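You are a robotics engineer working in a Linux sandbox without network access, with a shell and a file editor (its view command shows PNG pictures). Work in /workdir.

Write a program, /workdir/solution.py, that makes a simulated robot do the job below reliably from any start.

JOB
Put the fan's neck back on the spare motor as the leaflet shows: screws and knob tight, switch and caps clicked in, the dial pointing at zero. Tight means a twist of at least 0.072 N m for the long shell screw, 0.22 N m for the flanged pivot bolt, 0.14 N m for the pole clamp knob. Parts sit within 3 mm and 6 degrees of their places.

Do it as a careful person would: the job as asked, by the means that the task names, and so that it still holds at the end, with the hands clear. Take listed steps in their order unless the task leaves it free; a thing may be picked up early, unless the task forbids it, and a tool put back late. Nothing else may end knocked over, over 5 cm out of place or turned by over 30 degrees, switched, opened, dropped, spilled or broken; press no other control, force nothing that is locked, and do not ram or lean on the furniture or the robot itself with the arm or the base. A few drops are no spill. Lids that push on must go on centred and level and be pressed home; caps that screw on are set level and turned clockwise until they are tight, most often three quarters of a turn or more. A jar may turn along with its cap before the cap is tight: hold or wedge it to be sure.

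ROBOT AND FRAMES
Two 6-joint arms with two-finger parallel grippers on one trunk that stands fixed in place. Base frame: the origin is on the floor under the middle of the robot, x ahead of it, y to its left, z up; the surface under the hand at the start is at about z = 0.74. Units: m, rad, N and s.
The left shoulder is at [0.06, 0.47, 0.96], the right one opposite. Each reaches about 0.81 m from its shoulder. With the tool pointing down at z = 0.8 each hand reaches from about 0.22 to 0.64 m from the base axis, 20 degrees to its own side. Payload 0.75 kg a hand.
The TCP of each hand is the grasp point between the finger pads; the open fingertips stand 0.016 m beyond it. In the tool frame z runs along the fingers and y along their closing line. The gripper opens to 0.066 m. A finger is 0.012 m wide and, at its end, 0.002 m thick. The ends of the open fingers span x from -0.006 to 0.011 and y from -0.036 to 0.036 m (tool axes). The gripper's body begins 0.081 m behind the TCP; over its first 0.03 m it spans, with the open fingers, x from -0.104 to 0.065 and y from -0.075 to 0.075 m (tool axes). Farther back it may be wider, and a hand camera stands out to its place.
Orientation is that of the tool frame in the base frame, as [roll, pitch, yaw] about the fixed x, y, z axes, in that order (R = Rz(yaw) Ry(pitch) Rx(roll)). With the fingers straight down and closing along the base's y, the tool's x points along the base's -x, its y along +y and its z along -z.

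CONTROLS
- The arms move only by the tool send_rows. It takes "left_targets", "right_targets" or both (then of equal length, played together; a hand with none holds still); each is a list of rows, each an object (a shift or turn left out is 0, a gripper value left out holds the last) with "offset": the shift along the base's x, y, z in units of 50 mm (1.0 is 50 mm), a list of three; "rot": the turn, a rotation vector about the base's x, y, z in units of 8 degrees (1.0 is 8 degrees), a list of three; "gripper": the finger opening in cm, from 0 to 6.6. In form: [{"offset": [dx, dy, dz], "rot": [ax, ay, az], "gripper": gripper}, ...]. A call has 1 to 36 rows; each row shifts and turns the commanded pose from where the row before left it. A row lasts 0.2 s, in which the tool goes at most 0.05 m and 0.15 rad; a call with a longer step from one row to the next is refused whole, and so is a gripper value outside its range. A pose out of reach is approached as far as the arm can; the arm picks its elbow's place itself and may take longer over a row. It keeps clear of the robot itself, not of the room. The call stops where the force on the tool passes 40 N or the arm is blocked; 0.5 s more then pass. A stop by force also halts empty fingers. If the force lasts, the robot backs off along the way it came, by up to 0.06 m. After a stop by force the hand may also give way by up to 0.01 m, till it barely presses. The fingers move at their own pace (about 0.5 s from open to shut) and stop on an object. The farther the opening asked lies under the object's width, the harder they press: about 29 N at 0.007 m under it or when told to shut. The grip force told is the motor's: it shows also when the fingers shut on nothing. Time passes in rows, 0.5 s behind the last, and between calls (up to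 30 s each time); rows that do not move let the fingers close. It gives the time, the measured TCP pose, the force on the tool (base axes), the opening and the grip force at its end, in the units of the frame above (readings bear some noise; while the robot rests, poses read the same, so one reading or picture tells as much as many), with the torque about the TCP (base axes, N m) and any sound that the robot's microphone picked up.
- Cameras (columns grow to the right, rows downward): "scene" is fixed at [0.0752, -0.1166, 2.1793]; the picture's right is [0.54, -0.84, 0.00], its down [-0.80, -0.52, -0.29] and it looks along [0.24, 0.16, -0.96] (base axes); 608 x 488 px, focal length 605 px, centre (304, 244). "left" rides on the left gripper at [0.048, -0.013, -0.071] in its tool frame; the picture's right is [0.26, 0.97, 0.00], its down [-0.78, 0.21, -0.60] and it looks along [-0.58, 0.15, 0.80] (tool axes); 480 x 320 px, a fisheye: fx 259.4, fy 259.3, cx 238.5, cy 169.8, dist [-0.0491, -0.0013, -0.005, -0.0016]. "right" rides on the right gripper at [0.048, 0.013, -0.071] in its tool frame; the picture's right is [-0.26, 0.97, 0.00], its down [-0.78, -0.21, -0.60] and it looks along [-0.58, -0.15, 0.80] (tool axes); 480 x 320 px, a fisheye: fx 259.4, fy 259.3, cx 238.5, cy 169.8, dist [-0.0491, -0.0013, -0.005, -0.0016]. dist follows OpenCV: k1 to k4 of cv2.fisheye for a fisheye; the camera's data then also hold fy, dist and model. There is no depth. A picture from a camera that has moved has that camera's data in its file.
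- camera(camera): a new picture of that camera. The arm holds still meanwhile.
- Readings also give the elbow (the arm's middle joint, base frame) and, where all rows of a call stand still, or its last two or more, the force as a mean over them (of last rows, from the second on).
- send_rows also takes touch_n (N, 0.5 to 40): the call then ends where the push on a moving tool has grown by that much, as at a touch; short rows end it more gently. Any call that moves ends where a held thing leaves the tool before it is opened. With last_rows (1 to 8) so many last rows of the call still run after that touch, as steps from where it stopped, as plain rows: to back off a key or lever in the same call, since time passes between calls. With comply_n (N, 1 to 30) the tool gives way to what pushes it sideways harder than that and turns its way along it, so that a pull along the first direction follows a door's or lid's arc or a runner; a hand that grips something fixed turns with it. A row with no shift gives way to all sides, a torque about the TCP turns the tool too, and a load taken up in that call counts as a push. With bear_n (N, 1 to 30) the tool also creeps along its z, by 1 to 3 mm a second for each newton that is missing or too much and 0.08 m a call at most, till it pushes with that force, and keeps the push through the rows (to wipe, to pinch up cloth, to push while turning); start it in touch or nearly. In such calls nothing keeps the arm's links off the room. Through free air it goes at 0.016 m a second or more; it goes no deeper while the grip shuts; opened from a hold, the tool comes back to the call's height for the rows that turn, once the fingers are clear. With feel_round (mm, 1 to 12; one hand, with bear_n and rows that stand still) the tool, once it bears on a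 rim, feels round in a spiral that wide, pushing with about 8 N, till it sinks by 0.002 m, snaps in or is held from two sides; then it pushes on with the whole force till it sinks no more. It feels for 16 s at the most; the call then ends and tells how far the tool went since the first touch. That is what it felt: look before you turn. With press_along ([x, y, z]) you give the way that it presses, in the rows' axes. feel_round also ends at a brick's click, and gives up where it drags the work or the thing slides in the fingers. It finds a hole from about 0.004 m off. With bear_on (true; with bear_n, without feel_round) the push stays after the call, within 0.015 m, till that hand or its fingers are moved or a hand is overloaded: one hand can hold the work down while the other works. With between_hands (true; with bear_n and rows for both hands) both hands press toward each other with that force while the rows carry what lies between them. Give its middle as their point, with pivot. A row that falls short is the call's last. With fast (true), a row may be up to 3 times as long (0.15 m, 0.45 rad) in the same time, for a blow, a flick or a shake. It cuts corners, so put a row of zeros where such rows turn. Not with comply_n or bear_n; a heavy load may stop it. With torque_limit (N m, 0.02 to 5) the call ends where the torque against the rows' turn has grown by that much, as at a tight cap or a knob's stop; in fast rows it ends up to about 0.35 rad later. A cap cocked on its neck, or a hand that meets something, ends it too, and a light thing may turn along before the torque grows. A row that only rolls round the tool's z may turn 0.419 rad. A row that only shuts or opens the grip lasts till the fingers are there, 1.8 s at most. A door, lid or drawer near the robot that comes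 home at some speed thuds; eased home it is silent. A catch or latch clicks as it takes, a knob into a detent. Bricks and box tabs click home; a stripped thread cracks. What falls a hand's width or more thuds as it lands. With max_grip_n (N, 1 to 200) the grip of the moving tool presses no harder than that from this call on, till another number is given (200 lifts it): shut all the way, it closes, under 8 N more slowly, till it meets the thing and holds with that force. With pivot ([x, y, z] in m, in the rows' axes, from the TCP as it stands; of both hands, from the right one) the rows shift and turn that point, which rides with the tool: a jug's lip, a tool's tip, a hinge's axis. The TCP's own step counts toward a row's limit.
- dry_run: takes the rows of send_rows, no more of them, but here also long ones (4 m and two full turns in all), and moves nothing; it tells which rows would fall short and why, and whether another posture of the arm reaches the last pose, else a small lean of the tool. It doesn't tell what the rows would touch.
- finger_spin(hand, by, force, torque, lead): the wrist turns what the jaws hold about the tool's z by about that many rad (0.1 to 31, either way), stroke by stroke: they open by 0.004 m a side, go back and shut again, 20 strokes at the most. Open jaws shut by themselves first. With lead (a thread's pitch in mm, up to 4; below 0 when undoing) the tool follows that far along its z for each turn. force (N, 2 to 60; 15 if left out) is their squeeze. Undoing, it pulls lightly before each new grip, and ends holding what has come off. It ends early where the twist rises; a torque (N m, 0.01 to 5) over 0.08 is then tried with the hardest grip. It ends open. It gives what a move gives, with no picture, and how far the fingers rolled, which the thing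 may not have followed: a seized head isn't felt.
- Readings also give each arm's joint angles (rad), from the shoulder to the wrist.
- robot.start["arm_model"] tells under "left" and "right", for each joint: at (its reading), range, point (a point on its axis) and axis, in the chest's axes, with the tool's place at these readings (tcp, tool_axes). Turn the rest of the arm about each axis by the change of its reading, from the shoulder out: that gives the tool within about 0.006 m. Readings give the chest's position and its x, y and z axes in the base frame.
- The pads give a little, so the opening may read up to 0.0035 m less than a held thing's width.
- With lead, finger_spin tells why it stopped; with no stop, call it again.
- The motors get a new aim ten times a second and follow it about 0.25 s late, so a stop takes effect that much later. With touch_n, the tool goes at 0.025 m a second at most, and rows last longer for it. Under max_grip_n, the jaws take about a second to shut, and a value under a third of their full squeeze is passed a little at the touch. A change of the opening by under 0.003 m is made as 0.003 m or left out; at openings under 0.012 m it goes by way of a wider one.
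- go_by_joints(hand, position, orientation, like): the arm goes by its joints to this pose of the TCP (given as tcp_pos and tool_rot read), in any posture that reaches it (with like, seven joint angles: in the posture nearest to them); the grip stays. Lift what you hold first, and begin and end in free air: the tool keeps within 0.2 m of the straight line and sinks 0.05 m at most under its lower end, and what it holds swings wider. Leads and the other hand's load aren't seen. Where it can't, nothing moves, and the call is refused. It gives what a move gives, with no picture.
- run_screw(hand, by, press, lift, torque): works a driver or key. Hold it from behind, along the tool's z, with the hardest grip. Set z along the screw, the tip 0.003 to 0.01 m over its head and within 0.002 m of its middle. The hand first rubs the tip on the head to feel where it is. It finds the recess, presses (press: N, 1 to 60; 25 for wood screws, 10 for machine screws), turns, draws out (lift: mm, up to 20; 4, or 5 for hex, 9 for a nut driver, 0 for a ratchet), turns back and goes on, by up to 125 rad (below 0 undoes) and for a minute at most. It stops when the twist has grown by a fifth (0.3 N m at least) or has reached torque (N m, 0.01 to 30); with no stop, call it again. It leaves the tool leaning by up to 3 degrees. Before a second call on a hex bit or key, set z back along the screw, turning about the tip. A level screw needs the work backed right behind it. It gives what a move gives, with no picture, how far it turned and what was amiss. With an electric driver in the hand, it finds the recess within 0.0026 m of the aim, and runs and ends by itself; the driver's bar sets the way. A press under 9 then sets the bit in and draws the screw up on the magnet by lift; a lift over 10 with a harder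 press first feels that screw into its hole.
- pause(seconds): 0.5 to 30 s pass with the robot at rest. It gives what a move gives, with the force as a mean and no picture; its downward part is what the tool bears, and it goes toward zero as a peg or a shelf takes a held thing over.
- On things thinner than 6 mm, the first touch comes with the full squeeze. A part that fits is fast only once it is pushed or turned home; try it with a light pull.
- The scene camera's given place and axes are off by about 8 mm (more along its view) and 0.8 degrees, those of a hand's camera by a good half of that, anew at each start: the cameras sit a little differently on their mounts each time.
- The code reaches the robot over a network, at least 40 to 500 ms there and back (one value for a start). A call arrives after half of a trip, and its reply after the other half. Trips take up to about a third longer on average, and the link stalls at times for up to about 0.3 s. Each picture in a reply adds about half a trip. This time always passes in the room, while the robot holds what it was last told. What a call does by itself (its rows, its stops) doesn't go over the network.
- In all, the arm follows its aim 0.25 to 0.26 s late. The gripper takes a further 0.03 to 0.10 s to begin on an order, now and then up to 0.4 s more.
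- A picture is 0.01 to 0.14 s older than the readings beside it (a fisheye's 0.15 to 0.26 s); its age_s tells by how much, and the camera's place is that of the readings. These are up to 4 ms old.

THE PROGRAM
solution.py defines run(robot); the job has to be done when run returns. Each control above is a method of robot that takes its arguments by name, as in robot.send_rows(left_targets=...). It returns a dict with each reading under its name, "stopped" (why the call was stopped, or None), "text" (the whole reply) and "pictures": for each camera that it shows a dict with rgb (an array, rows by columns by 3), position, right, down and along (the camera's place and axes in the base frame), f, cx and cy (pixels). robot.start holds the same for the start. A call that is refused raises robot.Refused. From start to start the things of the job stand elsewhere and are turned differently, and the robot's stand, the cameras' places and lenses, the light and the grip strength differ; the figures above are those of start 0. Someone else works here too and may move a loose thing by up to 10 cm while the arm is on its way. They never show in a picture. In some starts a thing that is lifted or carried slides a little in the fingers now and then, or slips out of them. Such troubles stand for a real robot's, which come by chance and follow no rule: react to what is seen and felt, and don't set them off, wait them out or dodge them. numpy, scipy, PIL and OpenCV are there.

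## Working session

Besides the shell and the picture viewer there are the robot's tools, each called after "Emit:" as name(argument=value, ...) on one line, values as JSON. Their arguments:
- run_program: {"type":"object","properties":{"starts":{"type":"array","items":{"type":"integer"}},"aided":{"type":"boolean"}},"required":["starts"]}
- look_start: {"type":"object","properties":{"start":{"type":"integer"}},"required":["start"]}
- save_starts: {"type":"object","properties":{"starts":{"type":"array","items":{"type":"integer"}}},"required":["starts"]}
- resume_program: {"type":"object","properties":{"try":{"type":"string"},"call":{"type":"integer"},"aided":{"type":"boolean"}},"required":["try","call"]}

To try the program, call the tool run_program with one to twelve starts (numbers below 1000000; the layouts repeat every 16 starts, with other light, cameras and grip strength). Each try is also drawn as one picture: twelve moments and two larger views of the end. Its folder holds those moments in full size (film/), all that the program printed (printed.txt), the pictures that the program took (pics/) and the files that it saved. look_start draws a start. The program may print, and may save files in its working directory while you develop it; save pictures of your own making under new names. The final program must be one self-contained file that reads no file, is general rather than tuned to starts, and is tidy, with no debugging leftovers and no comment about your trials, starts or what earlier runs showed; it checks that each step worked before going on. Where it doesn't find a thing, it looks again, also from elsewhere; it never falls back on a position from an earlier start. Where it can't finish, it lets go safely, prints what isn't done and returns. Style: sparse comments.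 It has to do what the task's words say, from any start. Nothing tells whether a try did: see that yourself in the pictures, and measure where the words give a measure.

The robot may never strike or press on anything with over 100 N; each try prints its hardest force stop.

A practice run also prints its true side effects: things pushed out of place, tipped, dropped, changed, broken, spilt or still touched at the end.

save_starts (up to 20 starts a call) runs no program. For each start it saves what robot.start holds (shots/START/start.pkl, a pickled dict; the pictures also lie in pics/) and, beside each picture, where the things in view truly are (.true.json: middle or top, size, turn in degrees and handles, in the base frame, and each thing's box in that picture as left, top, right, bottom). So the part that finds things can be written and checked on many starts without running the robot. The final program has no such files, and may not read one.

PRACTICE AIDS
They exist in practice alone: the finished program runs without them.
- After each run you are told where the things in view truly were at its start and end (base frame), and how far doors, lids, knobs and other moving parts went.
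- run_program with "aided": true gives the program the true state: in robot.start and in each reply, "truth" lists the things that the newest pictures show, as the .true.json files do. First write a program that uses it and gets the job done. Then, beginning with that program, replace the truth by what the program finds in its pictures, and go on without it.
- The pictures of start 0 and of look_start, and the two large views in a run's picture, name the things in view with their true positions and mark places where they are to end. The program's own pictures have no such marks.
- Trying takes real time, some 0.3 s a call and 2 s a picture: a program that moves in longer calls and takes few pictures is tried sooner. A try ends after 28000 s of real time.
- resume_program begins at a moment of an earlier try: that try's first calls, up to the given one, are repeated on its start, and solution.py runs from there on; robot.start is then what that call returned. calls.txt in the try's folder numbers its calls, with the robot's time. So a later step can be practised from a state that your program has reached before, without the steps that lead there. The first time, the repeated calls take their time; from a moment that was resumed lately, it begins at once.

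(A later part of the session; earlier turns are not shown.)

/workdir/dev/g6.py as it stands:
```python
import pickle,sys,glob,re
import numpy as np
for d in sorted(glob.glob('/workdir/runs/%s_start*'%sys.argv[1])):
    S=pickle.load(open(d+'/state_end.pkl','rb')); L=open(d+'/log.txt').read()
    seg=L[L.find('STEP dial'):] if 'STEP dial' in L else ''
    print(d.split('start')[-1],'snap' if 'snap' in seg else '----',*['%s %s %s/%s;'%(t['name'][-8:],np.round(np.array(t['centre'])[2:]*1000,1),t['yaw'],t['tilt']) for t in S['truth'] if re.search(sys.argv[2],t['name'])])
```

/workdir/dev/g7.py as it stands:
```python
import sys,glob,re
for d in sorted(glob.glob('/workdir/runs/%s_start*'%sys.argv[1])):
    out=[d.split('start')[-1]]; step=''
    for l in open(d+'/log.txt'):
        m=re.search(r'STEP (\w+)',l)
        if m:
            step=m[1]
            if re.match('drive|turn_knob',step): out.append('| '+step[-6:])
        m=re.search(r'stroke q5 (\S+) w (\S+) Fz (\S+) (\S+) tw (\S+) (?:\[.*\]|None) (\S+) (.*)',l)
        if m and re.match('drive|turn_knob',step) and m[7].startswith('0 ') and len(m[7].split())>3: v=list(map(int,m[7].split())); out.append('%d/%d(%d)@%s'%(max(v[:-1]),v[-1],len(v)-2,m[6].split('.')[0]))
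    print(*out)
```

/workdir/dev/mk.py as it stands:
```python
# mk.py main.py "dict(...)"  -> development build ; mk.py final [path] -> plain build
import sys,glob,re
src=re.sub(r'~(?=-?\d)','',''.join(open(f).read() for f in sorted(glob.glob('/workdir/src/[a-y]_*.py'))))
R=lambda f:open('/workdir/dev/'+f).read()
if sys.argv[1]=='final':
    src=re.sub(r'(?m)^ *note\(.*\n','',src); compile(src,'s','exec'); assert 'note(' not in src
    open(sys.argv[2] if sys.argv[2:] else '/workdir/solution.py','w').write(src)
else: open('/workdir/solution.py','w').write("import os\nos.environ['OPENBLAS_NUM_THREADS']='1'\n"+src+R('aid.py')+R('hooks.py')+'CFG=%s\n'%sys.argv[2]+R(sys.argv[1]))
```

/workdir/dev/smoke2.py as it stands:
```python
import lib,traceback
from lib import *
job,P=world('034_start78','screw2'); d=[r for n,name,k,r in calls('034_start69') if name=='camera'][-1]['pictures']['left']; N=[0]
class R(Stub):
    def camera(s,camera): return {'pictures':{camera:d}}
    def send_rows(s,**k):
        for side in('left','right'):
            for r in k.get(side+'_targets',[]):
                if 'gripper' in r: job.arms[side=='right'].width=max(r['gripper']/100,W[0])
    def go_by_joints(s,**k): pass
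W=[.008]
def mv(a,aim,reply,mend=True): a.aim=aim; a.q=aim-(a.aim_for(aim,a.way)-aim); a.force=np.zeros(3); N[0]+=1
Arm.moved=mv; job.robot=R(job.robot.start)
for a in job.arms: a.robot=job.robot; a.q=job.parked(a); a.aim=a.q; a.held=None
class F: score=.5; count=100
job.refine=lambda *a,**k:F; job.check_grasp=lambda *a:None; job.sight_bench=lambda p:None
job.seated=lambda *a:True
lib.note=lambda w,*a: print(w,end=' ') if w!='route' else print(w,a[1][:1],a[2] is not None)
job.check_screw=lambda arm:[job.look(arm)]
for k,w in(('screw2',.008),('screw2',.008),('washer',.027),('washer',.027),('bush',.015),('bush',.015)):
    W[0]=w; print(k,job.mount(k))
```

```bash
cd /workdir; cat src/i_driver.py
```

```text
# ---------------------------------------------------------------- the screwdriver

COLLAR, HANDLE, SUNK = 109 * MM, 153 * MM, 64 * MM
# The bit's thin end doesn't show in pictures; it lies that far from where it seems, in the left hand's axes.
BIT = np.array([1.7, -0.4, 0]) * MM
# How far the hand rolls to either side, bare and with the screwdriver; its own friction shows as a twist of up to IDLE_TWIST.
SWING, BIT_SWING, IDLE_TWIST = 2.65, 1.7, 0.1


class Driving(Search):
    """The right hand fetches the screwdriver by its collar; the left one, which reaches the neck, takes it from behind."""

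    meeting = collar_grip = None

    def first_free(self, arm, tools, moves, things, enough=15 * MM):
        """The first of some tool poses that leaves the hand room, also after each of some moves, or else the roomiest."""
        spare = np.full(len(tools), enough)
        for poses in (tools, *(move(tools) for move in moves)):
            q = arm.joints(poses)
            ok = arm.allows(q) & (arm.stretch(q) < REACH - 12 * MM) & (np.abs(q[:, 5]) < 2.8) & (q[:, 4] > 0.5) & (spare > 0)
            spare[~ok] = -1
            if ok.any():
                spare[ok] = np.minimum(spare[ok], self.clearance(arm, q[ok], 50 * MM, things, arm.load, enough))
        if spare.max() < 0:
            raise Trouble("there is no room to handle the screwdriver")
        return tools[spare.argmax()]

    def clasp(self, arm, T, back, point):
        """Takes the screwdriver at T, coming along the fingers."""
        driver, height = self.driver, apply(inv(self.driver.T) @ T, point)[2]
        self.go(arm, T @ pose(-back * EZ), WIDEST)
        if self.refine(driver, [self.look(arm)], (2, 2, 1), (1.5, 1.5, 5), (3, 2, 1)).score < 0.25:
            raise Trouble("the screwdriver isn't where it was")
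        T = pose(apply(driver.T, height * EZ) - apply(T, point)) @ T
        arm.glide(T, 12 * MM, opening=46 * MM)
        arm.trim(T, point)
        arm.grip(0)
        note("gripped", arm, T, point)
        if arm.width < 15 * MM:
            raise Trouble("the screwdriver isn't in the fingers")
        grasp = inv(arm.tool) @ driver.T
        arm.held, arm.grasp = driver, pose(-apply(grasp, height * EZ) * EY) @ grasp

    def unclasp(self, arm, back):
        arm.grip(46 * MM)
        self.driver.T, arm.held = arm.tool @ arm.grasp, None
        poses = np.array([arm.tool @ pose(-share * back * EZ) for share in (1, 0.85, 0.7, 0.55)])
        arm.glide(poses[arm.allows(arm.joints(poses)).argmax()], 12 * MM)

    def hold_out(self, arm, T):
        self.go(arm, T)
        self.check_grasp(arm, self.look(arm))
        self.driver.T, self.busy = arm.tool @ arm.grasp, self.arms[arm is self.arms[0]]

    def draw_driver(self):
        """Lifts the screwdriver out of its block with the right hand."""
        arm = self.busy = self.arms[1]
        collar = pose(apply(self.driver.T, COLLAR * EZ))
        tools = np.array([collar @ turn(EZ, yaw) @ turn(EY, -tilt) @ turn(EX, 180) @ pose(-PAD)
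                          for tilt in (70, 64, 58) for yaw in (98, 90, 82, 10, 0)])
        T = self.first_free(arm, tools, (lambda T: lifted(T, 90 * MM), lambda T: T @ shift(z=-55)), self.things(self.driver), enough=8 * MM)
        self.clasp(arm, T, 55 * MM, PAD)
        T, self.collar_grip = arm.tool, inv(arm.grasp)
        arm.draw_out(SUNK - 10 * MM, 6 * MM)
        arm.glide(lifted(T, 90 * MM), free=False)
        self.check_grasp(arm, self.look(arm))

    def pass_left(self):
        left, right = self.arms
        held = pose(R=right.tool[:3, :3]) @ pose(-right.grasp[:3, 3])
        tools = np.array([pose([x, y, TABLE + z]) @ turn(EZ, yaw - heading(held[:3, 2])) @ held for z in (0.07, 0.09)
                          for x, y in ((0.28, 0.03), (0.24, 0.02), (0.3, 0.08), (0.22, -0.01)) for yaw in (125, 115, 135)])
        self.hold_out(right, self.first_free(right, tools, (lambda T: T @ shift(z=-55),), self.things()))
        self.meeting = self.driver.T
        tools = self.driver.T @ self.driver.turns @ pose(HANDLE * EZ) @ DOWN
        self.clasp(left, self.first_free(left, tools, (lambda T: T @ shift(z=-85),), self.things(self.driver)), 85 * MM, TIP)
        self.unclasp(right, 55 * MM)
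        self.check_grasp(left, self.look(left))

    def pass_right(self):
        left, right = self.arms
        tools = np.array([shift(-d / 3, d) @ self.meeting @ inv(left.grasp) for d in (0, 25, 50, 75, 100)])
        self.hold_out(left, self.first_free(left, tools, (lambda T: T @ shift(z=-70),), self.things()))
        self.clasp(right, self.driver.T @ self.collar_grip, 55 * MM, PAD)
        self.unclasp(left, 85 * MM)
        self.check_grasp(right, self.look(right))

    def sheathe_driver(self):
        """Lowers the screwdriver into its block with the right hand."""
        arm, home = self.arms[1], self.bench.T @ DRIVER_HOLE
        self.go(arm, lifted(home @ inv(arm.grasp), 88 * MM))
        for misses in range(12):
            self.check_grasp(arm, self.look(arm))
            T, tip = pose(1.5 * peck(misses)) @ home @ inv(arm.grasp), arm.grasp[:3, 3]
            arm.glide(lifted(T, SUNK + 3 * MM), 3 * MM)
            arm.trim(lifted(T, SUNK + 3 * MM), tip)
            note("gripped", arm, T, tip)
            self.sink(arm, arm.height(T, tip) - 2 * MM, tip, 7 * MM)
            note("inserted", arm, T, tip)
            if arm.height(T, tip) < SUNK - 20 * MM:
                self.unclasp(arm, 55 * MM)
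                self.driver.T = home
                return
            arm.glide(lifted(T, SUNK + 12 * MM))
        raise Trouble("the screwdriver doesn't go into its block")

    def wield_driver(self):
        left, right = self.arms
        if left.held is None:
            if right.held is None:
                self.draw_driver()
            self.pass_left()
        return left

    def stow_driver(self):
        left, right = self.arms
        if left.held is not None:
            self.pass_right()
        if right.held is not None:
            self.sheathe_driver()
            if self.refine(self.driver, [self.look(right)], (2, 2, 1), (1.5, 1.5, 5), (3, 2, 1)).score < 0.25:
                raise Trouble("the screwdriver doesn't stand in its block")
        return True

    def wind(self, arm, point, end, torque, astray=lambda: False):
        """Rolls the hand on in small steps; tells whether it bore a torque with some to spare before the roll's end."""
        twists, goal = [0], 1.4 * torque + IDLE_TWIST
        while arm.q[5] < end - 0.25 * (twists[-1] < 0.7 * goal) and min(twists[-2:]) < goal and not astray():
            arm.roll(np.clip(0.3 * (goal + IDLE_TWIST / 2 - max(twists[-2:])) / goal, 0.03, 0.3) if twists[-1] < goal else 0.01, point)
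            twists.append(arm.twist())
        note("stroke", arm, point, np.array(twists) * 100, [arm.torque[2] * 100])
        return min(twists[-2:]) >= goal and not astray()

    def aim_bit(self, arm, key, aside):
        """Looks at the bit and the screw; returns the bit's place on the tool and the pose in which it meets the head."""
        part, pictures = self.parts[key], self.check_seat(arm, key)
        proud, tip = SEATS[key].thread.proud(part.wound), arm.grasp[:3, 3] + BIT
        part.T = lifted(self.seat_of(key), proud)
        if not SEATS[key].base:
            self.refine(part, pictures, (1, 1, 0.3), 0.1)
        return tip, self.bit_stance(arm, key, tip, aside)

    def bit_stance(self, arm, key, tip, aside=0):
        return self.stance(apply(self.parts[key].T, EZ * SEATS[key].thread.head) + aside, tip, 14 * MM, [arm], -BIT_SWING)[1]

    def press_and_turn(self, arm, key, aside):
        """One stroke of the screwdriver; tells whether the bit sat in the recess and whether the screw is tight."""
        def astray():
            off = apply(arm.tool, tip) - apply(T, tip)
            return norm(off[:2]) > 4 * MM or off[2] < -4.5 * MM or off[2] > -0.4 * MM and arm.q[5] > begun + 1.3

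        self.go(arm, lifted(self.bit_stance(arm, key, arm.grasp[:3, 3] + BIT), 12 * MM))
        for _ in range(2):
            tip, T = self.aim_bit(arm, key, aside)
            self.come_down(arm, T, 3.5 * MM, tip, within=0.5 * MM)
            arm.nudge(np.zeros(6), relax=True)
        arm.dip(lifted(T, -5.5 * MM), tip, 2)
        note("stroke", arm, tip, tip * 1e3)
        begun = arm.q[5]
        tight = self.wind(arm, tip, BIT_SWING + 0.3, SEATS[key].thread.torque, astray)
        engaged = not astray()
        self.parts[key].wound += engaged * (arm.q[5] - begun - 0.4) / (2 * np.pi)
        note("shot", arm, self.parts[key])
        self.draw_bit(arm, tip)
        return engaged, tight

    def drive(self, key):
        """Tightens a screw with the screwdriver, which is taken afresh once it has turned askew in the fingers."""
        part, thread, misses = self.parts[key], SEATS[key].thread, 0
        part.T = lifted(self.seat_of(key), thread.proud(part.wound))
        for _ in range(14 + int(2 * max(thread.turns - part.wound, 0))):
            arm = self.wield_driver()
            if angle(arm.grasp[:3, 2], -EZ) > 7:
                self.pass_right()
                self.pass_left()
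            engaged, tight = self.press_and_turn(arm, key, 1.3 * peck(misses))
            misses += not engaged
            if tight:
                self.check_seat(arm, key)
                return True
        raise Trouble(f"the {part.name} doesn't get tight")

    def draw_bit(self, arm, tip):
        """Under a twist the bit wedges in the recess and lifts the work, so it is unwound and wiggled on its way out."""
        arm.roll(-0.05 - max(arm.twist(), 0) / ROLL_STIFFNESS, tip)
        arm.nudge(np.zeros(6), relax=True)
        arm.rise(3 * MM, tip)
        note("shot", arm, self.driver)
        for by in (0.05, -0.05):
            arm.roll(by, tip)
        arm.rise(10 * MM, tip)

    def pinch_head(self, arm, T, thread, proud):
        """Shuts the fingertips on a fastener's head. They stand on its flange if it has one, which gives them the most of a low head."""
        T = lifted(T, proud if thread.flanged else proud / 2)
        if arm.height(T, TIP) > 9 * MM or angle(arm.tool[:3, 2], T[:3, 2]) > 3:
            self.come_down(arm, T, (1 + 3 * thread.flanged) * MM, TIP, thread.opening, 1.5 * MM)
        if thread.flanged:
            arm.settle(T, TIP, 1.1 * MM)
            arm.dip(lifted(T, -2 * MM), TIP, 2)
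        else:
            arm.settle(T, TIP, 1.1 * MM, 0.6 * MM + 0.1 * proud)
            arm.nudge(np.zeros(6), relax=True)
        arm.grip(0)
        note("stroke", arm, TIP)
        return arm.width > EMPTY

    def unhook(self, arm, T, thread):
        """Stirs a screw that has caught on the rim of its thread, till it sinks out of the fingers' reach."""
        for tries in range(10):
            if not self.pinch_head(arm, pose(peck(2 * tries) / 2 + EZ * (thread.proud(0) + 4 * MM)) @ T, thread, 0):
                break
            with contextlib.suppress(Trouble):
                arm.roll(SWING)
            arm.grip(thread.opening)
            arm.roll(arm.joints(T)[5] - arm.q[5])
        arm.grip(thread.opening)

    def turn_head(self, arm, part, thread):
        """One stroke of the fingers, which may slip off; tells whether a screw is about snug, or a knob tight."""
        begun, left, tight = arm.q[5], 2 * np.pi * (thread.turns - 0.2 - part.wound), False
        with contextlib.suppress(Trouble):
            if thread.head or left > 2 * SWING:
                arm.roll(np.clip(left, 0.1, 2 * SWING))
            else:
                tight = self.wind(arm, TIP, SWING + 0.1, 1.15 * thread.torque)
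        part.wound += (arm.q[5] - begun) / (2 * np.pi)
        return part.wound > thread.turns - 0.4 if thread.head else tight

    def twirl(self, key):
        """Runs a fastener in with the fingers. What they leave of a screw's turns falls to the screwdriver."""
        part, thread, empty = self.parts[key], SEATS[key].thread, 0
        note("snapshot", "turn_" + key)
        arm, T = self.stance(apply(self.seat_of(key), EZ * thread.level), hover=22 * MM, roll=-SWING)
        self.go(arm, lifted(T, 22 * MM), thread.opening)
        self.check_seat(arm, key)
        part.T = self.seat_of(key)
        T = pose(apply(part.T, EZ * thread.level) - apply(T, TIP)) @ T
        if part.slender:
            self.unhook(arm, T, thread)
        for strokes_left in range(19, -1, -1):
            felt = self.pinch_head(arm, lifted(T, -empty * MM), thread, thread.proud(part.wound))
            empty = 0 if felt else empty + 1
            done = felt and self.turn_head(arm, part, thread)
            if done or empty > 3 or not strokes_left:
                break
            arm.grip(thread.opening)
            if thread.flanged:
                arm.rise(4 * MM, TIP)
            if felt:
                arm.roll(arm.joints(T)[5] - arm.q[5])
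        arm.nudge(np.zeros(6), relax=True)
        self.withdraw(arm)
        if not (part.wound or thread.flanged and self.seated(arm, key)):
            part.T, part.fitted = None, False
            raise Trouble(f"the {part.name} isn't in its hole")
        if not (done or thread.head):
            raise Trouble(f"the {part.name} doesn't get tight")
        return True
```

```bash
cd /workdir/dev; export OMP_NUM_THREADS=1 OPENBLAS_NUM_THREADS=1; python g7.py 038 | cut -c1-420; python g6.py 038 'screw$|bolt|knob|dial|cap$|bush' | cut -c1-260;  W=150 ./L 038_start139 "STEP knob" "STEP turn_knob" | cut -c1-150 | head -40
```

```text
128
129 | screw1 26/21(14)@-79 | screw2 10/-1(6)@-31 7/4(5)@-36 26/25(4)@-66 | e_bolt 46/42(7)@-162 | n_knob 12/2(20)@-62 15/1(21)@-3 46/41(11)@-46
131
133 | screw1 9/2(5)@32 9/3(13)@-146 26/28(13)@76 | screw2 27/19(9)@-21
135
136 | screw1 23/20(10)@-59 | screw2 23/24(12)@-154 | e_bolt 47/43(9)@-19 | n_knob 15/0(22)@117 15/-6(21)@180 60/66(7)@123
138 | screw1 9/0(5)@-23 25/20(8)@-42 | screw2 23/20(13)@-59 | e_bolt 49/40(18)@113 | n_knob 13/-4(21)@99 14/1(21)@151 39/36(9)@65
139 | screw1 28/21(9)@-107 | screw2 26/21(8)@-89 | e_bolt 41/45(7)@102 | n_knob 11/11(20)@-153 18/14(22)@-101 50/47(14)@-150
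140
141 | screw1 28/24(11)@-52 | screw2 29/23(11)@-102 | e_bolt 59/27(20)@-151 68/51(3)@-156 | n_knob 14/2(21)@158 11/10(20)@-157 50/49(6)@179
142 | screw1 21/16(8)@55 | screw2 25/25(11)@-160 | e_bolt 48/44(8)@103 | n_knob 13/1(20)@116 13/5(20)@173 34/36(5)@134
143 | screw1 10/5(14)@-157 8/1(5)@140 25/22(11)@28 | screw2 22/15(6)@-97 | e_bolt 46/42(7)@86 | n_knob 17/-4(23)@-13 17/-1(24)@48 60/68(6)@0
128 ---- ll screw [766.] -90.0/0; ll screw [766.] -90.0/0; vot bolt [747.] 122.0/71; ivot cap [747.] -90.0/0; ter dial [751.] -29.0/0; ord bush [749.] -77.0/0; amp knob [769.] -90.0/0;
129 snap ll screw [827.] -79.0/0; ll screw [827.] -66.0/0; vot bolt [811.] -162.0/0; ivot cap [823.] 166.0/0; ter dial [858.] -92.0/0; ord bush [856.] -113.0/0; amp knob [850.] -46.0/0;
131 ---- ll screw [766.] -90.0/0; ll screw [766.] -90.0/0; vot bolt [747.] -140.0/72; ivot cap [747.] -66.0/0; ter dial [751.] -77.0/0; ord bush [749.] 103.0/0; amp knob [753.] -15.0/0;
133 ---- ll screw [827.] 76.0/0; ll screw [827.] -21.0/0; vot bolt [757.] -104.0/71; ivot cap [747.] -168.0/0; ter dial [751.] -80.0/0; ord bush [749.] -112.0/0; amp knob [753.] 147.0/0;
135 ---- ll screw [766.] -90.0/0; ll screw [766.] -90.0/0; vot bolt [755.] -7.0/180; ivot cap [747.] -80.0/0; ter dial [751.] 1.0/0; ord bush [749.] -165.0/0; amp knob [753.] 115.0/0;
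136 ---- ll screw [827.] -59.0/0; ll screw [827.] -153.0/0; vot bolt [811.] -17.0/0; ivot cap [823.] -90.0/0; ter dial [858.] -93.0/0; ord bush [856.] -80.0/0; amp knob [850.] 123.0/0;
138 snap ll screw [827.] -42.0/0; ll screw [827.] -60.0/0; vot bolt [811.] 113.0/0; ivot cap [823.] -160.0/0; ter dial [858.] -90.0/0; ord bush [856.] -135.0/0; amp knob [850.] 64.0/0;
139 snap vot bolt [811.] 102.0/0; ll screw [827.] -107.0/0; ivot cap [823.] -54.0/0; ter dial [858.] -90.0/0; ord bush [856.] -76.0/0; amp knob [850.] -150.0/0;
140 ---- ll screw [766.] -90.0/0; ll screw [766.] -90.0/0; vot bolt [749.] -100.0/85; ivot cap [747.] -41.0/0; ter dial [751.] -119.0/0; ord bush [749.] -106.0/0; amp knob [753.] -64.0/0;
141 snap ll screw [827.] -51.0/0; ll screw [827.] -101.0/0; vot bolt [811.] -156.0/0; ivot cap [823.] -169.0/0; ter dial [858.] -90.0/0; ord bush [856.] 170.0/0; amp knob [850.] 179.0/0;
142 snap ll screw [827.] 54.0/0; ll screw [827.] -160.0/0; vot bolt [811.] 103.0/0; ivot cap [823.] 42.0/0; ter dial [858.] -91.0/0; ord bush [856.] 176.0/0; amp knob [850.] 135.0/0;
143 snap vot bolt [811.] 86.0/0; ll screw [827.] 27.0/0; ll screw [827.] -98.0/0; ivot cap [823.] 139.0/0; ter dial [858.] -90.0/0; ord bush [856.] 15.0/0; amp knob [850.] 0.0/0;
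1138 1648s STEP knob real 1486 cpu 77
1138 1648s route clamp knob 3.29 left via tilt 52 slope 0 w 30 open 37
1141 1659s refine clamp knob n 208 score 0.29 moved 0.6,-0.8,0.4 0.4,0.2,1.7 est-true 0.6,-0.2,1.6 tilt 179/180 yaw -89/-137.0
1152 1670s gripped -2.1,0.3,-1.8 rot 0.1,0.0,-0.9 F -11.1,7.4,5.9 w 30.7 z 17.7
1154 1672s grasp clamp knob n 188 score 0.27 moved 0.2,0.2,-1.0 0.0,0.5,-0.1 est-true 0.3,-0.5,-0.2 tilt 180/180 yaw -91/-137.0
1168 1696s refine clamp knob n 123 score 0.25 moved -0.3,1.4,-0.0 -2.6,-2.6,-2.3 est-true 0.6,0.2,-1.4 tilt 90/90 yaw -46/134.0
1168 1696s TROUBLE the clamp knob doesn't lie as it was set down
1190 1742s route clamp knob 0.58 left via tilt 22 slope 0 w 30 open 37
1193 1755s refine clamp knob n 152 score 0.33 moved -1.1,-0.6,0.3 -3.9,-5.3,-2.2 est-true -1.3,-0.4,-1.1 tilt 89/90 yaw -36/134.0
1202 1764s gripped -1.1,0.6,-0.9 rot 0.1,0.3,-0.4 F -6.6,6.0,5.1 w 30.4 z 27.4
1204 1766s grasp clamp knob n 138 score 0.38 moved -0.3,-1.3,-4.0 14.0,-25.3,1.6 est-true -1.0,-1.8,-4.7 tilt 63/90 yaw 29/135.0
1216 1782s refine clamp knob n 150 score 0.25 moved -3.7,3.2,-0.0 1.0,-1.0,-2.8 est-true 0.3,0.5,-6.0 tilt 51/90 yaw 130/-137.0
1216 1782s TROUBLE the clamp knob doesn't lie as it was set down
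1252 1864s route clamp knob 0.53 left via tilt 23 slope -0 w 30 open 37
1257 1880s refine clamp knob n 149 score 0.24 moved 1.2,-0.2,0.3 3.0,-2.1,-2.0 est-true 2.3,-0.2,-0.4 tilt 90/90 yaw 51/-137.0
1261 1886s gripped -1.5,-1.5,-0.4 rot -0.0,-0.2,-0.2 F -1.2,3.1,4.3 w 30.7 z 28.0
1263 1887s grasp clamp knob n 147 score 0.36 moved 0.5,-0.7,0.8 1.9,-0.3,-1.0 est-true 1.1,-0.7,0.2 tilt 89/90 yaw 82/-136.0
1276 1903s refine clamp knob n 141 score 0.43 moved 1.4,-0.4,0.0 0.5,0.0,-0.4 est-true 1.6,0.1,0.1 tilt 51/49 yaw 179/-126.0
1276 1903s route clamp knob 0.52 left direct tilt 21 slope 0 w 30 open 37
1279 1907s refine clamp knob n 151 score 0.44 moved 0.1,0.5,0.5 1.0,0.4,0.4 est-true 1.7,0.6,0.6 tilt 51/49 yaw 178/-126.0
1288 1917s gripped -0.0,1.1,-2.7 rot 0.4,-0.3,-0.2 F -3.1,7.7,3.3 w 30.7 z 26.8
1290 1919s grasp clamp knob n 144 score 0.44 moved -0.1,-0.1,0.4 -0.4,-0.5,-0.3 est-true 1.1,0.2,-0.2 tilt 52/49 yaw 179/-125.0
1293 1924s grasp clamp knob n 145 score 0.40 moved 0.0,-0.1,0.1 -0.3,-0.0,-0.0 est-true 0.5,0.6,0.5 tilt 0/3 yaw -179/-134.0
1293 1924s refine upper shell n 265 score 0.58 moved -0.2,-0.4,0.0 -0.1,-0.1,0.4 est-true 0.2,0.4,0.2 tilt 0/0 yaw 1/-89.0
1311 1942s inserted 0.2,0.7,7.0 rot 0.2,0.6,0.0 F -5.4,3.1,10.0 w 30.7 z 132.3
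1315 1946s refine clamp knob n 159 score 0.55 moved 0.3,0.3,7.2 -0.3,0.1,0.5 est-true 1.0,0.3,0.1 tilt 0/0 yaw -178/-133.0
1315 1946s refine clamp knob n 159 score 0.52 moved 0.8,0.3,7.4 -0.6,-1.9,0.8 est-true 1.5,0.2,0.3 tilt 2/0 yaw -178/-133.0
1315 1946s STEP turn_knob real 1724 cpu 100
```

```bash
cd /workdir/dev; export OMP_NUM_THREADS=1 OPENBLAS_NUM_THREADS=1; timeout 500 python smoke2.py 2>&1 | tail -2 | cut -c1-100; python mk.py m_job.py "dict(limit=6500, calls=800)"; rm -rf ../src_040; cp -r ../src ../src_040; rm -f ../runs/039_start{145,147,151,152,156}/calls.pkl
```

```text
route (np.float64(0.001274202071712485),) False
settled sink sink sink sink gripped settled picture sink sink sink sink sink sink inserted press pre
```

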